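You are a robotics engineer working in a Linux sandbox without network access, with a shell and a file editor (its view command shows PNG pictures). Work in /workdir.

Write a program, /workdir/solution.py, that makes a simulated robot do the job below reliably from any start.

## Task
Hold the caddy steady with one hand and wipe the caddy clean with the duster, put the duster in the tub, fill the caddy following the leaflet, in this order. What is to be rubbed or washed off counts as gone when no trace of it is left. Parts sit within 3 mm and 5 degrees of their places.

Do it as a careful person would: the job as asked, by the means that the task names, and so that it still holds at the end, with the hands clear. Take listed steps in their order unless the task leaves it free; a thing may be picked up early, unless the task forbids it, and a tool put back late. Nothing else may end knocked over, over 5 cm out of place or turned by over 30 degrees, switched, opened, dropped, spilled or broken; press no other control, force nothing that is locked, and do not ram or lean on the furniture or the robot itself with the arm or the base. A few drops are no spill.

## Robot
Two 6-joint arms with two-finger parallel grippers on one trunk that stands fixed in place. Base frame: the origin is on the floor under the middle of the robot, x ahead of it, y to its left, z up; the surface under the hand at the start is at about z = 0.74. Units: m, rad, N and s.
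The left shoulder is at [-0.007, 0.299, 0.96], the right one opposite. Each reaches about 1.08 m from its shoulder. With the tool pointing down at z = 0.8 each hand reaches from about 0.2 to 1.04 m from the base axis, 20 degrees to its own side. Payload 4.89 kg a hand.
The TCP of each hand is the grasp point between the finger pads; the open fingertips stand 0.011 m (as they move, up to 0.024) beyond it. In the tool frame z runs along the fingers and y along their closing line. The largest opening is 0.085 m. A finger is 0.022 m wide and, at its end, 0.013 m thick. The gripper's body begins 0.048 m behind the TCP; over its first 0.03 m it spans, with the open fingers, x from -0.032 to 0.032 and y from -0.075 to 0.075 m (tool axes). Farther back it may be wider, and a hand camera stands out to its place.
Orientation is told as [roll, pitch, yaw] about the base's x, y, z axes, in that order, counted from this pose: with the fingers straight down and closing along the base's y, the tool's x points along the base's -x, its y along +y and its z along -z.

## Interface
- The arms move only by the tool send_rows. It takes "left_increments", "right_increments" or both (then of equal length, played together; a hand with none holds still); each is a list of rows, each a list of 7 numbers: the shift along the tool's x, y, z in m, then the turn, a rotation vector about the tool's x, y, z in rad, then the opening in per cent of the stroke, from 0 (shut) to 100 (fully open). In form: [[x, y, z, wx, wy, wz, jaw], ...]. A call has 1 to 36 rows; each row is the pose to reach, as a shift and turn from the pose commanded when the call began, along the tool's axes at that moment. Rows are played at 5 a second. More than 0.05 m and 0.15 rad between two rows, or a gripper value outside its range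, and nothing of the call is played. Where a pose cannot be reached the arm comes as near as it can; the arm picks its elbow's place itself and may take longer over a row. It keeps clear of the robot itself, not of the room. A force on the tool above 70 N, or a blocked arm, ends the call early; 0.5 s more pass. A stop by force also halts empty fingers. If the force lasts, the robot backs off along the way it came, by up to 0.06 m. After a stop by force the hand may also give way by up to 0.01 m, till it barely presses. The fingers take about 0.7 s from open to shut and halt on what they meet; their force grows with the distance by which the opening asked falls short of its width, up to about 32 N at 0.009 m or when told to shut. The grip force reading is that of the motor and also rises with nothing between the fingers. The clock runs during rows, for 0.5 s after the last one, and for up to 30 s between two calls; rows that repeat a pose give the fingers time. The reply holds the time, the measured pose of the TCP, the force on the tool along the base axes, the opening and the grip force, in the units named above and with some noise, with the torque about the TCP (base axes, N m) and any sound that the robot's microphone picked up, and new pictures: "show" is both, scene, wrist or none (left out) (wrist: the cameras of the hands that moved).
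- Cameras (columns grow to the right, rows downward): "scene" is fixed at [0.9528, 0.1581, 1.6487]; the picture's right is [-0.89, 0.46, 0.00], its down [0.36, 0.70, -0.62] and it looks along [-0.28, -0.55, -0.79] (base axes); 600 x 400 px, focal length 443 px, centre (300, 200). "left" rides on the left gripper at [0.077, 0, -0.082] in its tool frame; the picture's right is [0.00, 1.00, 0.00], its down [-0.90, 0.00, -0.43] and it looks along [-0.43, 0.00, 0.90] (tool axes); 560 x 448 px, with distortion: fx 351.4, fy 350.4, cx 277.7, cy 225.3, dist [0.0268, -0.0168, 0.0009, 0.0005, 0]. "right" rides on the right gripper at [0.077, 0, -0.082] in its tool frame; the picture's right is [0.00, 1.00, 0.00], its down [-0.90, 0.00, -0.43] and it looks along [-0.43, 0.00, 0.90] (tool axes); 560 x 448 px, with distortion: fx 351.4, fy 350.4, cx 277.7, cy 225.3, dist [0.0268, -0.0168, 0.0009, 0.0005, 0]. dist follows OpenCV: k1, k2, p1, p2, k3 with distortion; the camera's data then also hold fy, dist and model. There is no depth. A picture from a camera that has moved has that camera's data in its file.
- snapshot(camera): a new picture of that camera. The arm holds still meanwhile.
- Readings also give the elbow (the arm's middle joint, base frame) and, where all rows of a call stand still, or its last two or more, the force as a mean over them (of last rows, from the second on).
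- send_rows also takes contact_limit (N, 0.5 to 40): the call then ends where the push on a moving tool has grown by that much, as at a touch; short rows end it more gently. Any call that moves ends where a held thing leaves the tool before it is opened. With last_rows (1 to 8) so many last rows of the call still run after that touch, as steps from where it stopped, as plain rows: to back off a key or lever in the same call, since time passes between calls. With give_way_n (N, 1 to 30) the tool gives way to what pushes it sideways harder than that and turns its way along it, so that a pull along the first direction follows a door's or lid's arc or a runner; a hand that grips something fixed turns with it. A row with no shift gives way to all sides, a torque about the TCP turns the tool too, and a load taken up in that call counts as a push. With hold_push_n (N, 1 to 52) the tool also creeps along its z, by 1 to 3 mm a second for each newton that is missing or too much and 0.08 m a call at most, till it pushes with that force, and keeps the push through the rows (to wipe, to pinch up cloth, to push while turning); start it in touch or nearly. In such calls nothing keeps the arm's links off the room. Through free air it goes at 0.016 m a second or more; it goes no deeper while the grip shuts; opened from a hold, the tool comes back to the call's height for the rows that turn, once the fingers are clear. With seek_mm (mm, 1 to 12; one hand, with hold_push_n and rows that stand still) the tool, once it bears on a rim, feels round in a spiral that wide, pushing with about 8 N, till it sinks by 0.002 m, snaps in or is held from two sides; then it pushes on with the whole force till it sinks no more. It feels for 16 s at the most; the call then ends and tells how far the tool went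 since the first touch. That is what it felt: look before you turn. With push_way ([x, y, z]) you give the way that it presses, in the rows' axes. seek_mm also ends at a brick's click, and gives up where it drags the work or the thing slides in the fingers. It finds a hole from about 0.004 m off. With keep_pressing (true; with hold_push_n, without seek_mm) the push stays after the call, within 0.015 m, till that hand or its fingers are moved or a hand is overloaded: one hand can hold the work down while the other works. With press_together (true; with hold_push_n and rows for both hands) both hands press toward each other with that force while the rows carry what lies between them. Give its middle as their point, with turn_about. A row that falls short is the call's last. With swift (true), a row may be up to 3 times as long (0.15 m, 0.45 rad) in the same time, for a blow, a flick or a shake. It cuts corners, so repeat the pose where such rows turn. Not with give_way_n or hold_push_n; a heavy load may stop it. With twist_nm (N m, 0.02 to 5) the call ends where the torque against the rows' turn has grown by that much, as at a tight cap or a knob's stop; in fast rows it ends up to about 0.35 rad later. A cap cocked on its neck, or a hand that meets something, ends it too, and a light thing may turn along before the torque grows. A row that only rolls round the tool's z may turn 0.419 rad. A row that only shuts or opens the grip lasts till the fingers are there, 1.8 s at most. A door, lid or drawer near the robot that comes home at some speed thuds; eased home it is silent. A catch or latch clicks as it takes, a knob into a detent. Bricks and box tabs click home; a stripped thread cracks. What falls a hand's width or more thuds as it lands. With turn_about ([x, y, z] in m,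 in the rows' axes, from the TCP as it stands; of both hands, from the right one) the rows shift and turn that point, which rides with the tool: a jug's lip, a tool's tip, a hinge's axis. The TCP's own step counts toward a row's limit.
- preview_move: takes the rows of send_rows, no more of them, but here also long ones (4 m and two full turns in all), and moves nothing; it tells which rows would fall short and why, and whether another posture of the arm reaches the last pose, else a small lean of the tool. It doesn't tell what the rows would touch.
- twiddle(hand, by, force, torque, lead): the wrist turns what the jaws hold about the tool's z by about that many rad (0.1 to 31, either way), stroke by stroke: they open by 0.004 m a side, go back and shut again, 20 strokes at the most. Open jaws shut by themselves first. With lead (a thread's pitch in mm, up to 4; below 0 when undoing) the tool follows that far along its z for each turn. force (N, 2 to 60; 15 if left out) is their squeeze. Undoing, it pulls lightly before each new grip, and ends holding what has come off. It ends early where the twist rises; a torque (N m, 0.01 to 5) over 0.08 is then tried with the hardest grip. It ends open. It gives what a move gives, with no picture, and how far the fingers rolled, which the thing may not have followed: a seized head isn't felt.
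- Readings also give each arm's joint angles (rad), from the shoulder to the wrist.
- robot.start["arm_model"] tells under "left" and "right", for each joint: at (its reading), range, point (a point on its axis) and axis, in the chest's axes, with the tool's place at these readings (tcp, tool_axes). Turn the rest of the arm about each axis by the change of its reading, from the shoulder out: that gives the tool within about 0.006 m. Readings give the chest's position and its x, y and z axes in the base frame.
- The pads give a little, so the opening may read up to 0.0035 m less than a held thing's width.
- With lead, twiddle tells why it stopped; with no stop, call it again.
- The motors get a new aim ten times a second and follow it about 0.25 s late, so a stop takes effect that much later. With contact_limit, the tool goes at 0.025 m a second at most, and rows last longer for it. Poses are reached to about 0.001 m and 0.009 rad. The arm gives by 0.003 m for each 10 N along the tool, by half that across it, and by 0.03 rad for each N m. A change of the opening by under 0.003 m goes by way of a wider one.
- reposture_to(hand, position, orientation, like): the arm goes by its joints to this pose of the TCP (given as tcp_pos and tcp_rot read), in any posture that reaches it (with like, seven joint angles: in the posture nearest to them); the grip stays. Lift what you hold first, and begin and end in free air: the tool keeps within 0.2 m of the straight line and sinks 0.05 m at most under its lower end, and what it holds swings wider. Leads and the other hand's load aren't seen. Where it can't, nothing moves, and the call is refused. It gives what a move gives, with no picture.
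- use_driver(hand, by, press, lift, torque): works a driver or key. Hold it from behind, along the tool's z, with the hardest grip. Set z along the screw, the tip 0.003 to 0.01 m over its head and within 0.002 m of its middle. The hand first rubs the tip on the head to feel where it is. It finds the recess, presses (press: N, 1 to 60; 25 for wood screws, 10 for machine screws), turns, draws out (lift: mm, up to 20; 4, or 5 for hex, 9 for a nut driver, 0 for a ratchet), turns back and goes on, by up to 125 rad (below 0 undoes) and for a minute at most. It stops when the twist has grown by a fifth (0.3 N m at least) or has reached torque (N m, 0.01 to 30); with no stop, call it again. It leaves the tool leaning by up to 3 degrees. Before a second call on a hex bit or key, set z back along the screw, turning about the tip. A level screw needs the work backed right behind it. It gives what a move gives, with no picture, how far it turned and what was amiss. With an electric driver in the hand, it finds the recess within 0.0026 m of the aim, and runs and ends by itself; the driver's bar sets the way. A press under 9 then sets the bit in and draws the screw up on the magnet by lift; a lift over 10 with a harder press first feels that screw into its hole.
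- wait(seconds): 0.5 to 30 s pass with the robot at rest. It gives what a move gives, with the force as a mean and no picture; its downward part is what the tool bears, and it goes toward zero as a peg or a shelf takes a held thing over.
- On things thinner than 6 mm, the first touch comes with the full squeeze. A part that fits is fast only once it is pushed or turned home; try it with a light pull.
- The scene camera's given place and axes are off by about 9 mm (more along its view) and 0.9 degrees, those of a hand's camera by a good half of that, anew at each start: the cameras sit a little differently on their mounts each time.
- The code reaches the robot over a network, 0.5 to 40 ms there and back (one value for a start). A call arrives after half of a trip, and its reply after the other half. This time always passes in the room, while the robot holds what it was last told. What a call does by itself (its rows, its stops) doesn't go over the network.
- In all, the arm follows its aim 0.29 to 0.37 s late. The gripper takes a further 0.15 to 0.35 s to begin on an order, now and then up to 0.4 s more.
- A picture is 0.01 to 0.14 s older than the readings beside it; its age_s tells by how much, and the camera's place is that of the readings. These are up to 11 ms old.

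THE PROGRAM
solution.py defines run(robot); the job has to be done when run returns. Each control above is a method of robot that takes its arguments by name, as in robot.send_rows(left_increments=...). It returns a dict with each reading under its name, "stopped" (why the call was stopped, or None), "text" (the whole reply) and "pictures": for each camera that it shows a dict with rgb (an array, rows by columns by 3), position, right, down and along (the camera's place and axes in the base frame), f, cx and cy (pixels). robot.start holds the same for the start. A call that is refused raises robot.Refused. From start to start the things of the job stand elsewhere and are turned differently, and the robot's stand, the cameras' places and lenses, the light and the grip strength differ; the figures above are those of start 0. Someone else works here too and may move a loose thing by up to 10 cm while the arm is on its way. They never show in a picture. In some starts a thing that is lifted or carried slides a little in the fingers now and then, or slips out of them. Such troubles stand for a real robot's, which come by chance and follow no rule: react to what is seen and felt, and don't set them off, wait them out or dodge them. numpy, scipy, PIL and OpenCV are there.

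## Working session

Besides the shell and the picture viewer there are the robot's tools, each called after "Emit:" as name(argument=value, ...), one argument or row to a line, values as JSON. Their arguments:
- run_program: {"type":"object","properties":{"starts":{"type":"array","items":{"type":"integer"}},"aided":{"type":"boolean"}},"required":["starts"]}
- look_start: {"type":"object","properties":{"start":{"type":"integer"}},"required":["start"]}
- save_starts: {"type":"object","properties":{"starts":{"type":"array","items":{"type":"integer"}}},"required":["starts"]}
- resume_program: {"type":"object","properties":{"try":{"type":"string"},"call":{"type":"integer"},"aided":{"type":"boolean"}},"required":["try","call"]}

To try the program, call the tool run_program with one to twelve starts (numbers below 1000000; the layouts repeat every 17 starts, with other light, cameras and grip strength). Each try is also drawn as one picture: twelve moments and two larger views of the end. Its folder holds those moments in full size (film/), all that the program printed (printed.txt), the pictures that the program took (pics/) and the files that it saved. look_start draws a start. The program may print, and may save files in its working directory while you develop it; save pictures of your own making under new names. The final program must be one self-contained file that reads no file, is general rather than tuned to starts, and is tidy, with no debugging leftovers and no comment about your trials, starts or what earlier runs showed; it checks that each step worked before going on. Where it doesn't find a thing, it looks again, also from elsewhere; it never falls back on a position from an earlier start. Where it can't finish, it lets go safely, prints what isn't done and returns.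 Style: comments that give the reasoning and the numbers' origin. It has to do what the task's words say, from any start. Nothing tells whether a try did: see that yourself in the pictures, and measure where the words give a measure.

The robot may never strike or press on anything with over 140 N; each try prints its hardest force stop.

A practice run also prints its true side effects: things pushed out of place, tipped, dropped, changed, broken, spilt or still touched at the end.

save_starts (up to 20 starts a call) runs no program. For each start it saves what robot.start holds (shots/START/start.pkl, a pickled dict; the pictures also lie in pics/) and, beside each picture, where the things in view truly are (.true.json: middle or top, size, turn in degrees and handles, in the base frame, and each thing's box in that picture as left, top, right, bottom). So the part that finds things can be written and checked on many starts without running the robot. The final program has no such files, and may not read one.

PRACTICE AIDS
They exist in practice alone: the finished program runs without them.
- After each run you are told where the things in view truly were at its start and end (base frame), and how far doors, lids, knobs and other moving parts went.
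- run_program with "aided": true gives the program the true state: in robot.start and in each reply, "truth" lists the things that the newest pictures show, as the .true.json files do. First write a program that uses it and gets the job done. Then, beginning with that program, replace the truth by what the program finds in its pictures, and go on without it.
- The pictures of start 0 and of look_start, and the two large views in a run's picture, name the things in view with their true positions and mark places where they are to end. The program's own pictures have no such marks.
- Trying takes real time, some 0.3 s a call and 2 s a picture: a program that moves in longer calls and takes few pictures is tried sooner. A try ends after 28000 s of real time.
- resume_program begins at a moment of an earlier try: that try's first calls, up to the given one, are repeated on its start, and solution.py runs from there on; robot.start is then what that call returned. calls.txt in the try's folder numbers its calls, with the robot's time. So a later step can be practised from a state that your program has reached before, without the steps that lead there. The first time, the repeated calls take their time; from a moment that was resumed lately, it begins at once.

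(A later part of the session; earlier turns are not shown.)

View /workdir/my/a.png

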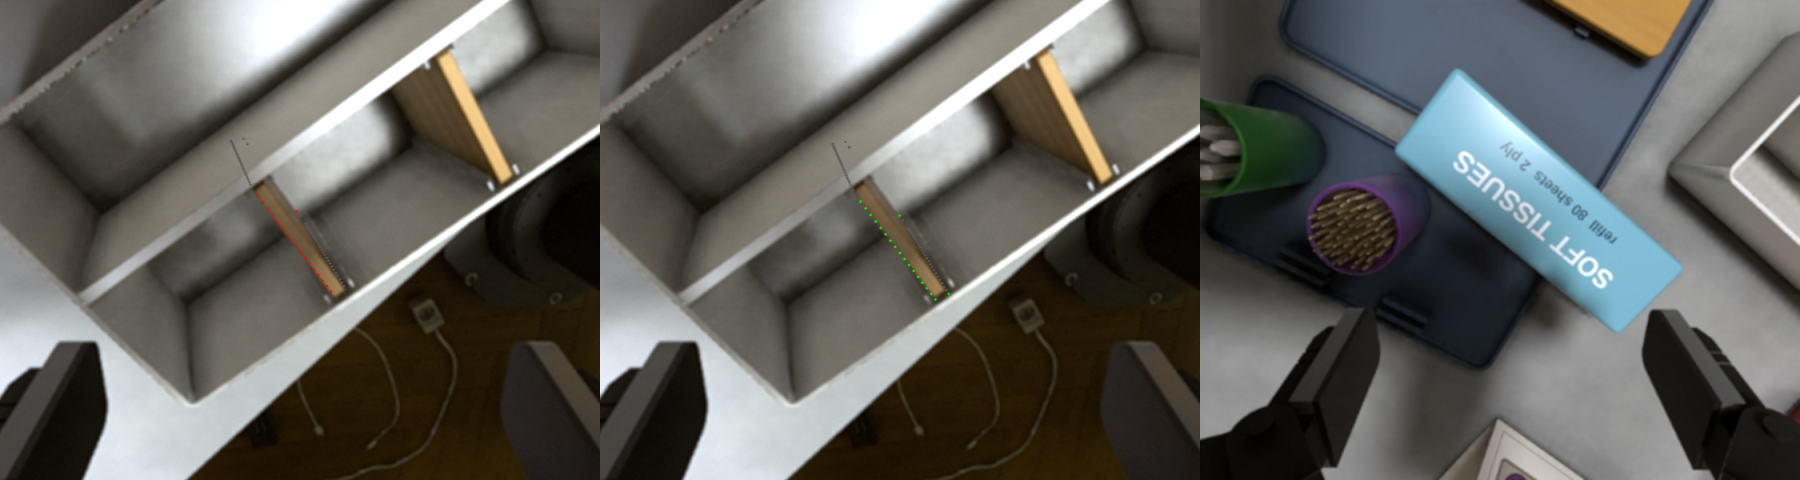

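```bash
cd /workdir; ls; cat build.sh; wc -l p1_vision.py p2_arm.py p3_job.py; cat p1_vision.py
```

```text
__pycache__
base.py
build.sh
cfg.py
col.py
collect.py
dev.py
dm.py
drop.py
dropd.py
e1.py
e2.py
e3.py
e4.py
f1.py
f2.py
f3.py
f4.py
f5.py
fal.py
g1.py
g2.py
g3.py
geo.py
kin.py
leaf.py
lv.py
m1.py
m2.py
m3.py
mont.py
my
p1_vision.py
p2_arm.py
p3_job.py
pics
probe.py
runs
shots
skip.py
solution.py
start0
t1.py
t10.py
t11.py
t12.py
t13.py
t14.py
t15.py
t16.py
t17.py
t2.py
t3.py
t4.py
t5.py
t6.py
t7.py
t8.py
t9.py
tab.py
#!/bin/sh
# build.sh [extra files]: the program, with development wrappers appended
cd /workdir && cat p1_vision.py p2_arm.py p3_job.py "$@" > solution.py && python3 -m py_compile solution.py
  651 p1_vision.py
  232 p2_arm.py
  822 p3_job.py
 1705 total
"""Wipe the tissue caddy, put the duster in the tub and fill the caddy.

The leaflet's steps are: two dividers into the slots of the front compartment,
the tissue pack into the rear one, the slotted lid over it, and last the pots:
seen from the front, green on the left, orange in the middle, purple on the right.

Things are found by matching their outlines in the hand cameras' pictures, after
each camera's mount has been calibrated on the caddy. Every thing is looked at
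again just before it is gripped, in the hand, and after it has been set down.

A pose is a 4 x 4 matrix. A thing's frame has its origin in the middle of its
underside, y along its length and z up; the caddy's x points from front to rear.
Lengths are in m. Sizes were measured on the things with the hand cameras.
"""
from collections import namedtuple
from contextlib import contextmanager
from functools import partial
from itertools import chain, product, starmap

import cv2
import numpy as np
from scipy import fft, ndimage
from scipy.spatial.transform import Rotation

TABLE = 0.740           # height of the work surface, from the task
TRAY_FLOOR = 0.005      # the trays' floors over the table
CADDY_FLOOR = 0.0035
RIM = 0.082             # the caddy's height
FRONT_WALL = -0.0625    # x of the caddy's soiled outer face
POCKET_X = -0.0306      # middle of the front compartment
REAR_X = 0.0317         # middle of the rear compartment
MIDDLE_WALL = 0.0011
SLOT_Y = 0.037
POCKET_Y = 0.0742       # half way between a divider and the end wall
ALOFT = TABLE + 0.123   # 13 mm over the tallest things, the sticks in the pots
PATCH_STEP = 0.002
UP = np.array([0.0, 0.0, 1.0])


# ------------------------------------------------------------------ geometry

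def turn(vector):
    return Rotation.from_rotvec(vector).as_matrix()


def turn_of(matrix):
    return Rotation.from_matrix(matrix[:3, :3]).as_rotvec()


def pose(position=(0, 0, 0), axes=np.eye(3)):
    result = np.eye(4)
    result[:3, :3], result[:3, 3] = axes, position
    return result


def upright(x, y, z, yaw=0.0):
    return pose((x, y, z), turn(UP * yaw))


def shifted(frame, shift):
    return pose(frame[:3, 3] + shift, frame[:3, :3])


def inverse(frame):
    return np.linalg.inv(frame)


def apply(frame, points):
    return np.asarray(points) @ frame[:3, :3].T + frame[:3, 3]


def yaw_of(frame):
    return np.arctan2(-frame[0, 1], frame[1, 1])


def wrap(angle, period=2 * np.pi):
    return (angle + period / 2) % period - period / 2


def length(vector):
    return float(np.linalg.norm(vector))


def unit(vector):
    return vector / length(vector)


def apart(a, b):
    """Level distance between two poses."""
    return length(a[:2, 3] - b[:2, 3])


def bearing(vector):
    return np.arctan2(vector[1], vector[0])


def lattice(boxes, count):
    """Points spread through boxes, each given by its lowest and highest corner."""
    steps = np.stack(np.meshgrid(*[np.linspace(0, 1, count)] * 3), -1).reshape(-1, 3)
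    return np.vstack([low + steps * (high - low) for low, high in boxes])


def gap(points, frame, boxes):
    """The least distance from points to boxes that are given in a frame."""
    local = apply(inverse(frame), points)[:, None]
    outside = np.maximum(np.maximum(boxes[:, 0] - local, local - boxes[:, 1]), 0)
    return np.sqrt((outside ** 2).sum(2).min())


# -------------------------------------------------------------------- shapes

# Hue (degrees), its tolerance and the least saturation in the plane of
# log(red / green) and log(blue / green), counted from the table's grey.
HUES = {'red': (-12, 22, 0.55), 'wood': (-66, 14, 0.3), 'orange': (-54, 16, 0.65),
        'teal': (163, 22, 0.14), 'green': (-137, 30, 0.35), 'purple': (58, 28, 0.3),
        'blue': (111, 13, 0.17)}

# An ink is a mix of red, green and blue that is higher inside an edge than outside it.
LIGHT, WHITE = (0.33, 0.33, 0.33), (1, 0, 0)
INKS = {'red': (1, -1, 0), 'wood': (1, 0, -1), 'orange': (1, -0.4, -0.6),
        'teal': (-1, 0.7, 0.5), 'green': (-0.7, 1, -0.3), 'purple': (0.4, -1, 0.6)}


def segment(a, b, outward, ink, spacing=0.005):
    """Edge samples, a row each: point, tangent, outward direction, ink."""
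    a, b = np.array(a, float), np.array(b, float)
    count = max(2, round(length(b - a) / spacing))
    points = a + (b - a) * (np.arange(count)[:, None] + 0.5) / count
    return np.hstack([points, np.tile([*(b - a) / length(b - a), *outward, *ink], (count, 1))])


def arc(y, z, radius, start, end, side, ink):
    count = max(3, round(abs(end - start) * radius / 0.003))
    angle = start + (end - start) * (np.arange(count) + 0.5) / count
    c, s, o = np.cos(angle), np.sin(angle), np.zeros(count)
    return np.c_[radius * c, y + radius * s, o + z, -s, c, o, side * c, side * s, o,
                 np.tile(ink, (count, 1))]


def rectangle(x0, x1, y, z, corner, side, ink, spacing=0.005):
    """A level rectangle without its corners; side is -1 for a hole."""
    return np.vstack([
        segment((x0, corner - y, z), (x0, y - corner, z), (-side, 0, 0), ink, spacing),
        segment((x1, corner - y, z), (x1, y - corner, z), (side, 0, 0), ink, spacing),
        segment((x0 + corner, -y, z), (x1 - corner, -y, z), (0, -side, 0), ink, spacing * 0.6),
        segment((x0 + corner, y, z), (x1 - corner, y, z), (0, side, 0), ink, spacing * 0.6)])


def oval(radius, y, z, side, ink):
    y -= radius
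    return np.vstack([segment((-radius, -y, z), (-radius, y, z), (-side, 0, 0), ink),
                      segment((radius, -y, z), (radius, y, z), (side, 0, 0), ink),
                      arc(y, z, radius, 0, np.pi, side, ink),
                      arc(-y, z, radius, np.pi, 2 * np.pi, side, ink)])


def walls(x, y, height, thickness):
    """The boxes of four walls that reach out to x and y on either side."""
    return [((-x, -y, 0), (thickness - x, y, height)), ((x - thickness, -y, 0), (x, y, height)),
            ((-x, -y, 0), (x, thickness - y, height)), ((-x, y - thickness, 0), (x, y, height))]


class Shape:
    """A thing's size, colour, height over the table at rest, and the edges of its top.

    `boxes` (lowest and highest corner of each) make up its body.
    """
    is_round = False

    def __init__(self, size, colour, foot, top, boxes=None):
        self.size, self.colour, self.foot, self.top = np.array(size), colour, foot, top
        self.height = size[2]
        self.boxes = np.array(boxes or [(self.size * (-0.5, -0.5, 0), self.size * (0.5, 0.5, 1))])
        self.corners = np.minimum(lattice(self.boxes, 2), self.size)
        self.points = lattice(self.boxes, 7)
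        self.middle = UP * self.height / 2
        self.upturned = pose(2 * self.middle, turn((0, np.pi, 0)))

    def edges(self, eye):
        """The edges that show from a point given in the thing's frame."""
        return self.top


class Block(Shape):
    """A box whose level and upright edges are rounded by `radii`, with `marks` on its top."""

    def __init__(self, size, colour, foot, radii, marks=np.zeros((0, 12)), stand=0.0, boxes=None):
        x, y, z = np.array(size) * (0.5, 0.5, 1) - 0.3 * radii[0]
        self.radii, self.marks, self.stand = radii, marks, stand
        self.spacing = max(0.003, size[1] / 40)
        super().__init__(size, colour, foot, np.vstack([
            rectangle(-x, x, y, z, radii[1], 1, INKS[colour], self.spacing), marks]), boxes)

    def edges(self, eye):
        """The marks and the outline: where the line of sight grazes a rounded edge."""
        found = [self.marks[self.marks[:, 2] < eye[2]]]
        for plane, k in (([1, 2], 0), ([0, 2], 1), ([0, 1], 2)):
            radius, corner = self.radii[::-1] if k == 2 else self.radii
            along = np.eye(3)[k] * (self.size[k] / 2 - corner - 0.002)
            for signs in product((1, -1), repeat=2):
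                axis, outward = UP * self.height / 2, np.zeros(3)
                axis[plane] += (self.size[plane] / 2 - radius) * signs
                a, b = (eye - axis)[plane] * signs
                if (a > radius) != (b > radius) and along[k] > 0.002:
                    angle = np.arctan2(b, a) + np.sign(a - b) * np.arccos(radius / np.hypot(a, b))
                    outward[plane] = np.array([np.cos(angle), np.sin(angle)]) * signs
                    point = axis + radius * outward
                    found.append(segment(point - along, point + along, outward,
                                         INKS[self.colour], self.spacing))
        found = np.vstack(found)
        # A stand hides the foot this far to either side of the middle.
        return found[(found[:, 2] > 0.002) | (np.abs(found[:, 1]) >= self.stand)]


class Tub(Block):
    def edges(self, eye):
        """Only the rim's part of the outline, for the walls taper."""
        found = super().edges(eye)
        return found[(found[:, 2] > self.height / 2) & (found[:, 5] == 0)]


class Pot(Shape):
    is_round = True
    RADIUS, BORE = 0.0255, 0.0231

    def __init__(self, colour):
        rim = [arc(0, 0.095, radius, 0, 2 * np.pi, side, INKS[colour])
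               for radius, side in ((self.RADIUS, 1), (self.BORE, -1))]
        boxes = [((-x, -y, 0), (x, y, z)) for x, y, z in (
            (self.RADIUS, 0.01, 0.095), (0.01, self.RADIUS, 0.095), (0.019, 0.019, 0.105))]
        super().__init__((0.051, 0.051, 0.095), colour, TRAY_FLOOR, np.vstack(rim), boxes)

    def edges(self, eye):
        """The rim but for what the sticks hide, the two flanks and the foot's outline."""
        distance, ink = length(eye[:2]), INKS[self.colour]
        if distance < 1.3 * self.RADIUS:
            return self.top
        towards, spread = bearing(eye), np.arccos(self.RADIUS / distance)
        steep = distance < 0.2 * (eye[2] - self.height)
        rim = steep | (self.top[:, :2] @ eye[:2] > -0.3 * self.RADIUS * distance)
        rim &= (eye[2] > self.height + 0.15 * distance) | (
            (self.top[:, :2] @ eye[:2] > 0.2 * self.RADIUS * distance)
            & ((self.top[:, :3] * self.top[:, 6:9]).sum(1) > 0))
        foot = (-spread, spread) if eye[2] > 0 else (spread, 2 * np.pi - spread)
        found = [self.top[rim], arc(0, 0.001, self.RADIUS, *(towards + np.array(foot)), 1, ink)]
        for angle in (towards - spread, towards + spread):
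            out = np.array([np.cos(angle), np.sin(angle), 0])
            found.append(segment(out * self.RADIUS + UP * 0.004,
                                 out * self.RADIUS + UP * 0.092, out, ink, 0.004))
        return np.vstack(found)


CADDY = Shape((0.125, 0.224, RIM), None, 0.0, np.vstack([
    rectangle(-0.0625, 0.0625, 0.112, RIM, 0.008, 1, LIGHT),
    rectangle(-0.0597, -0.0015, 0.1092, RIM, 0.006, -1, LIGHT),
    rectangle(0.0036, 0.0597, 0.1092, RIM, 0.006, -1, LIGHT)]),
    walls(0.0625, 0.112, RIM, 0.0028) + [((-0.0015, -0.112, 0), (0.0036, 0.112, RIM))]
    + [((x, y - 0.0055, 0), (x + 0.004, y + 0.0055, 0.078))     # the ribs that form the slots
       for x, y in product((-0.0597, -0.0055), (-SLOT_Y, SLOT_Y))])
TUB = Tub((0.142, 0.222, 0.054), 'red', 0.0, (0.002, 0.020), boxes=walls(0.071, 0.111, 0.054, 0.01))
DIVIDER = Block((0.005, 0.0565, 0.076), 'wood', TRAY_FLOOR, (0.0005, 0.0005), stand=0.019)
PACK = Block((0.0505, 0.1956, 0.066), 'teal', TRAY_FLOOR, (0.004, 0.004),
             oval(0.0114, 0.0711, 0.0662, 1, WHITE))
LID = Shape((0.060, 0.224, 0.015), 'wood', 0.0125, np.vstack([
    rectangle(-0.030, 0.030, 0.112, 0.015, 0.008, 1, INKS['wood']),
    oval(0.011, 0.071, 0.015, -1, INKS['wood'])]))
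# The duster as it hangs from a pinch in its middle; it has no outline to be matched.
DUSTER = Shape((0.08, 0.08, 0.10), 'blue', 0.0, None)


class Thing:
    """A thing of the job and where it was last seen."""

    def __init__(self, name, shape):
        self.name, self.shape = name, shape
        self.pose = None
        self.inside = False     # it has been put into the caddy


# -------------------------------------------------------------------- vision

class View:
    """One picture with its camera, and the bodies (owner, pose, boxes) that stood in it."""

    def __init__(self, picture, mount=None, bodies=()):
        u, _, vt = np.linalg.svd(np.array([picture[k] for k in ('right', 'down', 'along')]).T)
        self.camera, self.bodies = pose(picture['position'], u @ vt), bodies
        self.rough = mount is None      # the camera's mount has not been calibrated
        if not self.rough:
            self.camera = self.camera @ mount
        self.focal = np.array([picture['f'], picture.get('fy', picture['f'])])
        self.centre = np.array([picture['cx'], picture['cy']])
        self.lens = np.array(picture.get('dist', np.zeros(5)), float)
        rgb = np.asarray(picture['rgb'], np.float32)
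        # White balance on the greys (table, caddy, wall), sought round the lamps' warm tint.
        logs = np.log(rgb[::4, ::4].reshape(-1, 3) + 4)
        logs = logs[(logs[:, 1] >= np.median(logs[:, 1])) & (logs.max(1) < np.log(250))]
        tints, tint = logs - logs[:, 1:2], np.array([0.08, 0.0, -0.18])
        for radius in (0.22, 0.12):
            grey = np.linalg.norm(tints - tint, axis=1) < radius
            if grey.sum() > 200:
                tint = np.median(tints[grey], axis=0)
        self.grey = float(np.exp(np.median(logs[grey, 1]))) if grey.any() else 130.0
        self.rgb = (rgb * np.exp(-tint)).astype(np.float32)
        logs = np.log(cv2.GaussianBlur(self.rgb, (0, 0), 0.7) + 4)
        a, b = logs[..., 0] - logs[..., 1], logs[..., 2] - logs[..., 1]
        self.hue, self.saturation = np.degrees(np.arctan2(b, a)), np.hypot(a, b)

    def project(self, points, camera=None):
        local = apply(inverse(self.camera if camera is None else camera), points)
        # Points far out of view are kept where the lens model still holds.
        flat = np.clip(local[..., :2] / np.maximum(local[..., 2:], 0.005), -1.5, 1.5)
        x, y = flat[..., 0], flat[..., 1]
        r, (k1, k2, p1, p2, _) = x * x + y * y, self.lens
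        gain = 1 + k1 * r + k2 * r * r
        bent = np.stack([x * gain + 2 * p1 * x * y + p2 * (r + 2 * x * x),
                         y * gain + p1 * (r + 2 * y * y) + 2 * p2 * x * y], -1)
        return bent * self.focal + self.centre

    def frames(self, pixels, margin=4):
        size = np.array(self.hue.shape[::-1])
< truncated lines 391-445 >
..., 6:8] @ (1, 1j)
    inward[(shape.top[:, 9:] == WHITE).all(1)] *= -1    # white is a hole in the colour
    # The ends count as much as the sides, or the outline would slide along its length.
    end = np.abs(inward.imag) > np.abs(inward.real)
    inward /= 2 * np.where(end, end.sum(), (~end).sum())
    best, best_yaw = np.full(flat.shape, -1.0, np.float32), np.zeros(flat.shape)
    yaws = 1 if shape.is_round else int(np.pi * half / 2.5)
    for yaw in np.arange(yaws) * np.pi / yaws:
        kernel, turned = np.zeros_like(spectrum), (points * np.exp(1j * yaw)).round()
        np.add.at(kernel, (turned.imag.astype(int), turned.real.astype(int)),
                  inward * np.exp(1j * yaw))
        score = fft.ifft2(spectrum * fft.fft2(kernel).conj()).real[:len(flat), :len(flat)]
        best_yaw[score > best] = yaw
        best = np.maximum(best, score)
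    best[np.linalg.norm(grid[..., :2] - middle[:2], axis=2) > radius] = -1
    found = []
    for _ in range(count):
        v, u = np.unravel_index(best.argmax(), best.shape)
        if best[v, u] < 0.1:
            break
        found.append(upright(*grid[v, u, :2], z, best_yaw[v, u]))
        cv2.circle(best, (int(u), int(v)), int(0.02 / step), -1, -1)
    return found


def find_edges(view, camera, edges, frame, reach, any_ground):
    """Seek each edge sample across its direction, up to `reach` pixels from where it should be.

    With `any_ground`, every change of colour counts, though less than one in the edge's ink.
    Returns the pixels found, the directions searched, and which samples were found.
    """
    points = apply(frame, edges[:, :3])
    pixels = view.project(points, camera)
    tangent = view.project(points + 1e-3 * edges[:, 3:6] @ frame[:3, :3].T, camera) - pixels
    tangent /= np.linalg.norm(tangent, axis=1, keepdims=True) + 1e-9
    outward = view.project(points + 1e-2 * edges[:, 6:9] @ frame[:3, :3].T, camera) - pixels
    normal = tangent[:, ::-1] * (-1, 1)
    normal *= np.where((normal * outward).sum(1) < 0, -1, 1)[:, None]
    across, along = np.arange(-reach - 2.5, reach + 2.6, 0.5), np.arange(-2, 3) * 1.2
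    probes = (pixels[:, None, None] + normal[:, None, None] * across[:, None, None]
              + tangent[:, None, None] * along[:, None]).reshape(len(edges), -1, 2)
    profile = cv2.remap(view.rgb, probes.astype(np.float32), None, cv2.INTER_CUBIC,
                        borderMode=cv2.BORDER_REPLICATE)
    profile = profile.reshape(len(edges), len(across), len(along), 3).mean(2)
    change = -2 * ndimage.gaussian_filter1d(profile, 1.3, axis=1, order=1)
    slope = (change * edges[:, None, 9:]).sum(2)
    if any_ground:
        slope = np.maximum(slope, 0.3 * np.linalg.norm(change, axis=2))
    contrast = slope / (profile.max(2).mean(1, keepdims=True) + 15)
    peak = (slope > np.roll(slope, 1, 1)) & (slope >= np.roll(slope, -1, 1))
    # A fall of 1.2 % a pixel stands clear of the grain; near and strong edges are preferred.
    worth = (peak & (np.abs(across) <= reach) & (contrast > 0.012)) * np.minimum(contrast, 0.12)
    worth = worth * np.exp(-(across / reach) ** 2)
    rows, i = np.arange(len(edges)), worth.argmax(1).clip(1, len(across) - 2)
    a, b, c = slope[rows, i - 1], slope[rows, i], slope[rows, i + 1]
    offset = across[i] + np.clip(0.25 * (a - c) / np.minimum(a - 2 * b + c, -1e-9), -0.5, 0.5)
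    return pixels + normal * offset[:, None], normal, worth[rows, i] > 0


class Fit:
    """A thing's pose as fitted to its edges in one or more views.

    `slack` is how far the pose may be off along and about the axes of `pivot`, or else
    the room's axes (standard deviations; 0 holds it). With `mount_slack` the camera's
    mount is fitted too, beginning from the edges at the `seeds`, one pose for each view.
    `support` is the share of the edge samples in view that lie on an edge of the picture
    (a geometric mean over the edges' directions, so that ends count as much as sides),
    `share` that of all samples that are in view, and `worth` joins them with the colour.
    """

    def __init__(self, views, thing, guess, slack, pivot=None, reach=10,
                 mount_slack=(0,) * 6, seeds=None, any_ground=False):
        pivot = pose(apply(guess, thing.shape.middle)) if pivot is None else pivot
        slack = np.array([*slack, *mount_slack], float)
        free, state = np.flatnonzero(slack), np.zeros(12)

        def unpack(values):
            return (pivot @ pose(values[:3], turn(values[3:6])) @ inverse(pivot) @ guess,
                    pose(values[6:9], turn(values[9:])))

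        def misses(values):
            frame, mount = unpack(values)
            return [((view.project(apply(frame, points), view.camera @ mount) - pixels)
                     * normal).sum(1) for view, (points, pixels, normal) in zip(views, matches)]

        for reach in [r for r in (24, 16, 10, 6, 4) if r <= reach] + [3, 2, 2]:
            frame, mount = unpack(state)
            matches, tallies = [], []
            for view, seed in zip(views, seeds or [frame] * len(views)):
                camera = view.camera @ mount
                edges = thing.shape.edges((inverse(seed) @ camera)[:3, 3])
                showing = view.shows(apply(seed, edges[:, :3]), thing)
                pixels, normal, found = find_edges(view, camera, edges, seed, reach, any_ground)
                found &= showing
                matches.append((edges[found, :3], pixels[found], normal[found]))
                ways = np.abs(edges[:, 3:6]).argmax(1)
                tallies.append((np.bincount(ways[showing], minlength=3), ways[found]))
            scale = 20 if seeds else max(0.5, reach / 4)
            for _ in range(3):      # Gauss-Newton with Cauchy weights against stray edges
                miss = np.concatenate(misses(state))
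                jacobian = np.array([(np.concatenate(misses(state + 1e-6 * np.eye(12)[i])) - miss)
                                     / 1e-6 for i in free]).T
                weight = 1 / (1 + (miss / scale) ** 2)
                stiffness = jacobian.T * weight @ jacobian + np.diag(slack[free] ** -2)
                state[free] -= np.linalg.solve(
                    stiffness, jacobian.T @ (weight * miss) + state[free] / slack[free] ** 2)
            seeds = None
        self.pose, self.mount = unpack(state)
        supports = []
        for view, miss, (shown, ways) in zip(views, misses(state), tallies):
            # A pixel, or from close by the 0.4 mm to which the shapes are known.
            distance = length(apply(self.pose, UP * thing.shape.height) - view.camera[:3, 3])
            good = np.bincount(ways[np.abs(miss) < max(1, 0.0004 * view.focal[0] / distance)],
                               minlength=3)
            shares = good[shown >= 6] / shown[shown >= 6]
            supports.append(shares.prod() ** (1 / len(shares)) if len(shares) else 0.0)
        self.support = np.mean(supports)
        self.share = sum(shown) / len(edges)
        self.colour = colour_share(views[-1], thing, self.pose)
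        self.worth = self.support * min(1.0, self.share / 0.25) * min(1.0, self.colour + 0.4)
        # How well the edges pin the position down, for a pixel of noise on each.
        self.spread = np.sqrt(np.diag(np.linalg.inv(stiffness))[free < 3].max(initial=0))


def colour_share(view, thing, frame):
    """How much of the top's border has the thing's colour."""
    shape = thing.shape
    edges = shape.top[(shape.top[:, 9:] != WHITE).any(1)]
    points = apply(frame, edges[:, :3] - 0.0012 * edges[:, 6:9])
    u, v = view.project(points[view.shows(points, thing)]).round().astype(int).T
    match = view.colour(shape.colour) if shape.colour else view.saturation < 0.25
    return float(match[v, u].mean()) if len(u) else 0.0


def measure(view, thing, guess):
    """Fit a thing whose tilt is known.

    Its height is left open if the camera is not calibrated, or if the thing
    does not fit at the height guessed: it may have left its tray for the table.
    """
    if view.rough:
        return Fit([view], thing, guess, (0.01, 0.01, 0.005, 0.01, 0.01, 0.1))
    fit = Fit([view], thing, guess, (0.01, 0.01, 0, 0, 0, 0.1))
    if fit.worth < 0.7 and thing.shape.foot:
        free = Fit([view], thing, guess, (0.01, 0.01, 0.005, 0, 0, 0.1))
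        if free.worth > fit.worth + 0.1:
            return free
    return fit


def detect(view, thing, middle, radius, count):
    """Fits of the thing, standing upright within `radius` of `middle`, the best first."""
    # From close by, a mount that is 5 mm off changes the outline's size too much for one height.
    rises = (0, -0.005, 0.005) if view.rough and radius < 0.2 else (0,)
    fits = []
    for rise in rises:
        z = TABLE + thing.shape.foot + rise
        for guess in candidates(view, thing.shape, z, middle, radius, count):
            # An outline is the same both ways round: the front faces the robot, as it did.
            yaw = bearing(guess[:3, 3]) if thing.pose is None else yaw_of(thing.pose)
            if not thing.shape.is_round:
                yaw += wrap(yaw_of(guess) - yaw, np.pi)
            fits.append(measure(view, thing, upright(*guess[:3, 3], yaw)))
    return sorted(fits, key=lambda fit: -fit.worth)


def patches(view, thing, middle, radius):
    """A grid on the table, a mask of the thing's colour on it, and its whole patches' outlines.

    Wood and orange also show on other parts, and on the floor, which runs out of view.
    """
    grid = level_grid(middle, radius, TABLE, PATCH_STEP)
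    flat, seen = view.flatten(view.colour(thing.shape.colour), grid)
    mask = whole = (flat > 0.3) & seen
    if thing.shape.colour in ('wood', 'orange'):
        unlike = [owner for owner, _, _ in view.bodies
                  if owner and owner.shape in (CADDY, TUB, PACK)]
        mask[mask] = view.shows(grid[mask], thing, *unlike)
        mask = ndimage.binary_opening(mask, np.ones((2, 2)))
        whole = mask & ~ndimage.binary_propagation(mask & ~ndimage.binary_erosion(seen), mask=mask)
    contours, _ = cv2.findContours(whole.astype(np.uint8), cv2.RETR_EXTERNAL, cv2.CHAIN_APPROX_NONE)
    return grid, mask, [cv2.convexHull(contour) for contour in contours
                        if cv2.contourArea(contour) * PATCH_STEP ** 2 > 0.0002]


def likely_spots(view, thing, middle, radius):
    """The middles of the two largest patches that may be the thing, 3 cm over the table."""
    grid, _, outlines = patches(view, thing, middle, radius)
    largest = 4 * np.sort(thing.shape.size)[1:].prod() / PATCH_STEP ** 2
    outlines = sorted((each for each in outlines if cv2.contourArea(each) < largest),
                      key=cv2.contourArea)[:-3:-1]
    spots = [grid[tuple(np.int32(cv2.minAreaRect(outline)[0])[::-1])] for outline in outlines]
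    eye = view.camera[:3, 3]
    return [spot + (eye - spot) * 0.03 / (eye[2] - TABLE) for spot in spots]


def silhouette_poses(views, thing, middle):
    """Poses near a point whose silhouettes cover the thing's patches best, the best first.

    Random poses are scored in all views, and ever fewer of the best climb on by random steps.
    """
    shape, random, maps = thing.shape, np.random.default_rng(0), []
    for view in views:
        grid, mask, outlines = patches(view, thing, middle, 0.12 + shape.size.max() / 2)
        # Another colour speaks against the thing, but hardly where the thing could be hidden.
        open_ground = view.shows(grid.reshape(-1, 3), thing).reshape(mask.shape)
        worth = np.where(mask, 0.2, np.where(open_ground, -1, -0.1))
        for outline in outlines:
            cv2.fillConvexPoly(worth, outline, 1)
        maps.append((view.camera[:3, 3], worth))

    def score(centres, turns):
        corners = (shape.corners - shape.middle) @ turns.transpose(0, 2, 1)
        lowest = corners[..., 2].min(1)
        centres[:, 2] = np.clip(centres[:, 2], TABLE - lowest, ALOFT - lowest)
        totals = np.zeros(len(centres))
        for eye, worth in maps:
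            rays = corners + centres[:, None] - eye
            spots = eye + rays * (TABLE - eye[2]) / np.minimum(rays[..., 2:], -0.02)
            for i, cells in enumerate((spots - grid[0, 0])[..., :2] / PATCH_STEP):
                outline = cv2.convexHull(cells.round().astype(np.int32))
                mask = cv2.fillConvexPoly(np.zeros(worth.shape, np.uint8), outline, 1)
                totals[i] += worth[mask > 0].sum()
        return totals

    centres = middle + random.normal(0, 0.025, (1500, 3))
    turns = Rotation.from_quat(random.normal(size=(1500, 4))).as_matrix()
    totals = score(centres, turns)
    for count, step in np.geomspace((300, 0.008), (16, 0.0006), 90):
        best = np.argsort(-totals)[:round(count)]
        centres, turns, totals = centres[best], turns[best], totals[best]
        moved = centres + random.normal(0, step, centres.shape)
        turned = turn(random.normal(0, 30 * step, centres.shape)) @ turns
        new = score(moved, turned)
        better = new > totals
        centres[better], turns[better], totals[better] = moved[better], turned[better], new[better]
    return [pose(centres[i], turns[i]) @ pose(-shape.middle) for i in np.argsort(-totals)
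            if totals[i] > 0]


def sticks_show(views, pot, frame):
    """Above 0 if the top of a pot at this pose shows sticks, below 0 if it is plain.

    Across sticks the brightness ripples by 4 to 20 %, across an underside or the table by 2 %.
    """
    top, vote = apply(frame, UP * 0.1), 0.0
    for view in views:
        sight = unit(view.camera[:3, 3] - top)
        grid = (top + np.linspace(-0.002, 0.002, 3)[:, None, None] * frame[:3, 2]
                + np.linspace(-0.018, 0.018, 37)[:, None] * unit(np.cross(frame[:3, 2], sight)))
        if view.shows(grid.reshape(-1, 3), pot).mean() > 0.8:
            profile = view.flatten(np.log(view.rgb.mean(2) + 15), grid)[0].mean(0)
            fine, coarse = (ndimage.gaussian_filter1d(profile, blur) for blur in (0.6, 2.5))
            ripple = min(np.median(np.abs(fine - coarse)), 0.1)
            vote += (ripple - 0.03) * max(0, frame[:3, 2] @ sight + 0.3)
    return vote


def any_attitude(views, thing, middle):
    """The best fit of a thing that may stand, lean or lie, though not on its head."""
    def refine(frame):
        for reach in (6, 10):
            fit = Fit(views, thing, frame, (0.005,) * 3 + (0.1,) * 3, reach=reach, any_ground=True)
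            frame = fit.pose
            yield fit

    def ends(frame):
        return [twin for twin in (frame, frame @ thing.shape.upturned) if twin[2, 2] > -0.5]

    def best(frames):
        return max(chain(*map(refine, frames)), key=lambda fit: fit.support, default=None)

    fit = best(chain(*map(ends, silhouette_poses(views, thing, middle)[::3])))
    if fit and thing.shape.is_round:    # its outline hardly tells a pot's top from its foot
        fit = best([max(ends(fit.pose), key=partial(sticks_show, views, thing))])
    return fit
```

```bash
cd /workdir; sed -n 305,372p p1_vision.py; cat p2_arm.py
```

```text
        logs = np.log(cv2.GaussianBlur(self.rgb, (0, 0), 0.7) + 4)
        a, b = logs[..., 0] - logs[..., 1], logs[..., 2] - logs[..., 1]
        self.hue, self.saturation = np.degrees(np.arctan2(b, a)), np.hypot(a, b)

    def project(self, points, camera=None):
        local = apply(inverse(self.camera if camera is None else camera), points)
        # Points far out of view are kept where the lens model still holds.
        flat = np.clip(local[..., :2] / np.maximum(local[..., 2:], 0.005), -1.5, 1.5)
        x, y = flat[..., 0], flat[..., 1]
        r, (k1, k2, p1, p2, _) = x * x + y * y, self.lens
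        gain = 1 + k1 * r + k2 * r * r
        bent = np.stack([x * gain + 2 * p1 * x * y + p2 * (r + 2 * x * x),
                         y * gain + p1 * (r + 2 * y * y) + 2 * p2 * x * y], -1)
        return bent * self.focal + self.centre

    def frames(self, pixels, margin=4):
        size = np.array(self.hue.shape[::-1])
        return ((pixels >= margin) & (pixels < size - 1 - margin)).all(-1)

    def shows(self, points, *ignored):
        """Which points are in the picture and behind no body but the things to be ignored."""
        free = self.frames(self.project(points))
        for owner, frame, boxes in self.bodies:
            if owner not in ignored:
                eye = apply(inverse(frame), self.camera[:3, 3])
                rays = apply(inverse(frame), points) - eye + 1e-12
                # Where each ray crosses each box's faces; the boxes are grown by 1 mm.
                cuts = (boxes + [[-0.001], [0.001]] - eye) / rays[:, None, None]
                enter, leave = cuts.min(2).max(2), cuts.max(2).min(2)
                free &= ~((enter < leave) & (enter < 1) & (leave > 0)).any(1)
        return free

    def colour(self, name):
        """For each pixel, from 0 to 1, how well it has this colour."""
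        hue, tolerance, least = HUES[name]
        off = np.abs(wrap(self.hue - hue, 360)) / tolerance
        return (np.clip(3 - 2.5 * off, 0, 1) * np.clip(3 * self.saturation / least - 2, 0, 1)
                * (self.rgb.max(2) > 14))

    def flatten(self, image, grid):
        """The image at a grid of points in space, and which of them are in the picture."""
        pixels = self.project(grid).astype(np.float32)
        return cv2.remap(image.astype(np.float32), pixels, None, cv2.INTER_LINEAR,
                         borderMode=cv2.BORDER_REPLICATE), self.frames(pixels)


def level_grid(middle, radius, z, step):
    ticks = np.arange(-radius, radius + step / 2, step)
    x, y = np.meshgrid(middle[0] + ticks, middle[1] + ticks)
    return np.dstack([x, y, np.full_like(x, z)])


def candidates(view, shape, z, middle, radius, count):
    """Upright poses at height z where the outline of the shape's top matches best.

    The picture is laid flat at the height of the top, so that the outline has its
    true size, and the direction of its gradient is correlated with the outline's.
    """
    step = 0.0025 if radius > 0.3 or shape.size[1] > 0.1 else 0.0015
    half = int(length(shape.size[:2]) / 2 / step) + 2
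    grid = level_grid(middle, radius + half * step, z + shape.height, step)
    if shape.colour is None:    # the caddy's rim is a thin light line on grey
        flat, seen = view.flatten(np.log(view.rgb.mean(2) + 12) * (view.saturation < 0.3), grid)
        flat = np.minimum(cv2.morphologyEx(flat, cv2.MORPH_TOPHAT, np.ones((7, 7), np.uint8)), 0.3)
    else:
        strength = np.ptp(view.rgb, axis=2) / view.grey
        flat, seen = view.flatten(view.colour(shape.colour) * strength, grid)
    flat = cv2.GaussianBlur(flat, (0, 0), 0.8)


# ---------------------------------------------------------------------- arms

class Setback(Exception):
    """A step went wrong in a way that another attempt may mend."""


DOWN = np.diag([-1.0, 1.0, -1.0])       # the tool's axes at orientation [0, 0, 0]
CAMERA = np.array([0.077, 0.0, -0.082])  # its place and line of sight in the tool frame
SIGHT = np.array([-0.43, 0.0, 0.90])
STROKE = 0.085


def attitude(azimuth, lean=0.0, spin=0.0):
    """Tool axes that lean from straight down towards an azimuth; spin 0 has the camera behind."""
    return turn(UP * azimuth) @ turn((0, -lean, 0)) @ turn(UP * spin) @ DOWN


def fingertip(width):
    """How far the fingertips stand beyond the TCP (felt on the table at six openings)."""
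    return float(np.interp(width, [0.017, 0.034, 0.051, 0.068, 0.085],
                           [0.024, 0.023, 0.021, 0.017, 0.011]))


def tips_at(point, axes, width):
    """The tool pose that has the middle of the fingertips at a point."""
    return pose(point - axes[:, 2] * fingertip(width), axes)


def hand_boxes(width):
    """The hand in the tool frame: fingers, their links, then body, wrist, plug and camera."""
    tip, y, boxes = fingertip(width), width / 2, []
    for x, outer, back, front in ((0.011, y + 0.013, 0.040, 0.0), (0.020, y + 0.021, 0.055, 0.031),
                                  (0.020, 0.6 * y + 0.05, 0.090, 0.047)):
        boxes += [((-x, y, tip - back), (x, outer, tip - front)),
                  ((-x, -outer, tip - back), (x, -y, tip - front))]
    return np.array(boxes + [((-0.035, -0.045, -0.2), (0.035, 0.045, -0.048)),
                             ((-0.055, -0.055, -0.3), (0.055, 0.055, -0.16)),
                             ((-0.058, -0.03, -0.125), (0, 0.03, -0.085)),
                             ((0, -0.02, -0.113), (0.095, 0.02, -0.087))])


def subdivide(poses, step, twist):
    """The poses after the first, with as many between them as the row limits need."""
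    rows = []
    for a, b in zip(poses, poses[1:]):
        shift, rotation = b[:3, 3] - a[:3, 3], turn_of(inverse(a) @ b)
        count = int(np.ceil(max(length(shift) / step, length(rotation) / twist, 0.5)))
        rows += [pose(a[:3, 3] + shift * k / count, a[:3, :3] @ turn(rotation * k / count))
                 for k in range(1, count + 1)]
    return rows


class Arm:
    """One arm with its hand and camera."""
    # From the arm model: the wrist's centre lies HAND behind the TCP, WRIST beyond the
    # forearm's end and SIDEWAYS inside the arm's plane. STRETCH leaves the elbow bent
    # by 0.27 rad, FOLD keeps the arm off the trunk, and SPIN keeps 0.1 rad from the last
    # joint's stop.
    HAND, WRIST, SIDEWAYS, STRETCH, FOLD, SPIN = 0.242, 0.100, 0.134, 0.8095, 0.29, 2.95

    def __init__(self, robot, name, readings):
        self.robot, self.name, self.readings = robot, name, readings
        self.side = 1 if name == 'left' else -1
        self.shoulder = (np.array(robot.start['arm_model'][name]['point'][0])
                         + robot.start['chest position'])
        self.aim, self.opening = self.tool, STROKE      # as last commanded
        self.ceiling = ALOFT                # the height at which it passes over everything
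        self.mount = None                   # the camera's offset from its given place
        self.load, self.hold = None, None   # the thing held and its pose in the tool frame
        self.span = 0.0                     # the load's width between the fingers

    @property
    def tool(self):
        angles = self.readings[self.name + '_tcp_rot']
        return pose(self.readings[self.name + '_tcp_pos'],
                    Rotation.from_euler('xyz', angles).as_matrix() @ DOWN)

    @property
    def width(self):
        return self.readings[self.name + '_width']

    def wrist(self, tool):
        return tool[:3, 3] - self.HAND * tool[:3, 2]

    def linkage(self, wrist, pointing):
        """The axis of the last joint but one, and how far the arm is stretched."""
        out = wrist - self.shoulder
        heading = bearing(out) + self.side * np.arcsin(min(1, self.SIDEWAYS / length(out[:2])))
        normal = np.array([-np.sin(heading), np.cos(heading), 0])
        axis = np.cross(pointing, normal)
        axis /= length(axis)
        return axis, length(out - self.WRIST * axis + self.side * self.SIDEWAYS * normal)

    def posture(self, tool):
        """The arm's stretch and the last joint's angle at a tool pose."""
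        axis, stretch = self.linkage(self.wrist(tool), tool[:3, 2])
        return stretch, np.arctan2(-axis @ tool[:3, 1], -axis @ tool[:3, 0])

    def reaches(self, tool, spare=0.0):
        stretch, spin = self.posture(tool)
        return self.FOLD <= stretch <= self.STRETCH - spare and abs(spin) <= self.SPIN

    def within_reach(self, tool):
        """The pose, drawn level towards the shoulder if the arm is too short for it."""
        for _ in range(3):
            inward = (self.shoulder - self.wrist(tool)) * (1, 1, 0)
            tool = shifted(tool, inward / length(inward)
                           * max(0, self.posture(tool)[0] - self.STRETCH))
        return tool

    def aloft(self, tool):
        """The pose, raised till the hand and its load pass over everything."""
        points = lattice(hand_boxes(self.width), 2)
        if self.load:
            points = np.vstack([points, apply(self.hold, lattice(self.load.shape.boxes, 2))])
        rise = self.ceiling - apply(tool, points)[:, 2].min()
        return self.within_reach(shifted(tool, UP * max(0, rise)))

    def run(self, poses, opening=None, step=0.04, twist=0.135, **options):
        """Move through tool poses; tells whether the arm went all the way unstopped."""
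        if opening is not None:
            self.opening = opening
        jaw = float(np.clip(100 * self.opening / STROKE, 0, 100))
        rows = subdivide([self.aim, *poses], step, twist)
        while rows:
            batch = rows[:22]       # 22 rows turn by less than half a turn
            moves = [inverse(self.aim) @ row for row in batch]
            moves = [[*move[:3, 3].tolist(), *turn_of(move).tolist(), jaw] for move in moves]
            try:
                reply = self.robot.send_rows(**options, **{self.name + '_increments': moves})
            except self.robot.Refused as refusal:
                raise Setback(f'the {self.name} arm refused a move: {refusal}') from refusal
            self.readings.update(reply)
            # After a stop, a push or a shortfall the robot counts from where the hand is.
            # Otherwise an error of up to 2 mm is mostly the joints' friction, anew with each
            # move, so only a part of that is taken as an error of the aim.
            error = inverse(batch[-1]) @ self.tool
            shift, rotation = error[:3, 3], turn_of(error)
            short = length(shift) > 0.012 or length(rotation) > 0.04
            if not (short or self.readings['stopped'] or 'hold_push_n' in options):
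                shift, rotation = shift * (1 - 0.0014 / max(length(shift), 0.002)), 0.3 * rotation
            self.aim = batch[-1] @ pose(shift, turn(rotation))
            rows = subdivide([self.aim, *rows[22:]], step, twist)
            if self.load and self.width < max(0.0015, self.span - 0.012):
                lost, self.load = self.load, None
                lost.pose = self.tool @ self.hold
                raise Setback(f'the {lost.name} slipped out of the {self.name} hand')
            if self.readings['stopped']:
                return False
        return not short or 'hold_push_n' in options

    def move(self, *poses, **options):
        if not self.run(poses, **options):
            raise Setback(f'the {self.name} arm was stopped: '
                          + (self.readings['stopped'] or 'out of reach'))

    def press(self, poses, force, way, **options):
        """Move through poses while the tool pushes with a force along a direction of the room."""
        self.move(*poses, hold_push_n=force, push_way=(way @ self.aim[:3, :3]).tolist(), **options)

    def feel(self, target, limit, step=0.003):
        """Go slowly to a pose; tells whether a touch of `limit` newtons came first."""
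        if not self.run([target], step=step, contact_limit=limit) and not self.readings['stopped']:
            raise Setback(f'the {self.name} arm fell short')
        return bool(self.readings['stopped'])

    def true_up(self, target):
        """Take out the level error, up to 2 mm, that the joints' friction leaves after a move."""
        for _ in range(3):
            miss = (target - self.tool)[:3, 3] * (1, 1, 0)
            if length(miss) > 0.0006:
                self.move(shifted(self.aim, 0.8 * miss))

    def travel(self, target, opening=None):
        """Go up, over everything and down to a pose, and come to rest there.

        The wrist goes straight and the last joint turns evenly, so the whole way
        is within reach and never crosses that joint's stop.
        """
        ends = self.aloft(self.aim), self.aloft(target)
        states = [np.r_[self.wrist(end), end[:3, 2], self.posture(end)[1]] for end in ends]
        change = states[1] - states[0]
        step = 0.03 if self.load else 0.04
        count = int(np.ceil(max(apart(*ends) / step, length(change[:3]) / step,
                                (abs(change[6]) + length(change[3:6])) / 0.12, 1)))
        way = [ends[0]]
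        for share in np.arange(1, count) / count:
            wrist, pointing, (spin,) = np.split(states[0] + share * change, [3, 6])
            pointing /= length(pointing)
            x = -turn(-pointing * spin) @ self.linkage(wrist, pointing)[0]
            way.append(self.aloft(pose(wrist + self.HAND * pointing,
                                       np.c_[x, np.cross(pointing, x), pointing])))
        self.move(*way, ends[1], target, target, target, opening=opening, step=step * 1.15)

    def grip(self, opening):
        """Set the fingers; a row that does nothing else lasts till they are there."""
        self.move(self.aim, opening=opening)

    def release(self, opening, rise):
        self.load = None
        self.grip(opening)
        self.move(self.within_reach(shifted(self.aim, UP * rise)), step=0.01)

    def leaning(self, point, width, closing=None):
        """The most upright pose within reach that has the fingertips at a point.

        The fingers close across the lean, so that both stand equally high, or else
        along the azimuth `closing`.
        """
        azimuth = bearing(point - self.shoulder)
        spin = 0.0 if closing is None else wrap(closing - np.pi / 2 - azimuth, np.pi)
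        for lean in np.arange(0, 0.8, 0.04):
            tool = tips_at(point, attitude(azimuth, lean, spin), width)
            if self.reaches(shifted(tool, UP * 0.08), 0.005):
                return tool
        raise Setback(f'the {self.name} arm is too short')

    def viewpoint(self, point, distance, spin=0.0, least_lean=-0.2):
        """The most upright pose within reach that has a point in the middle of the picture."""
        for lean in np.arange(least_lean, 0.8, 0.05):
            axes = attitude(bearing(point - self.shoulder), lean, spin)
            tool = pose(point - axes @ (CAMERA + distance * SIGHT), axes)
            if self.reaches(tool):
                break
        return self.aloft(tool)

    def park(self):
        rest = pose(self.shoulder + (0.29, 0.13 * self.side, 0.09), attitude(0.0))
        if length(self.tool[:3, 3] - rest[:3, 3]) > 0.02:
            self.travel(rest)
```

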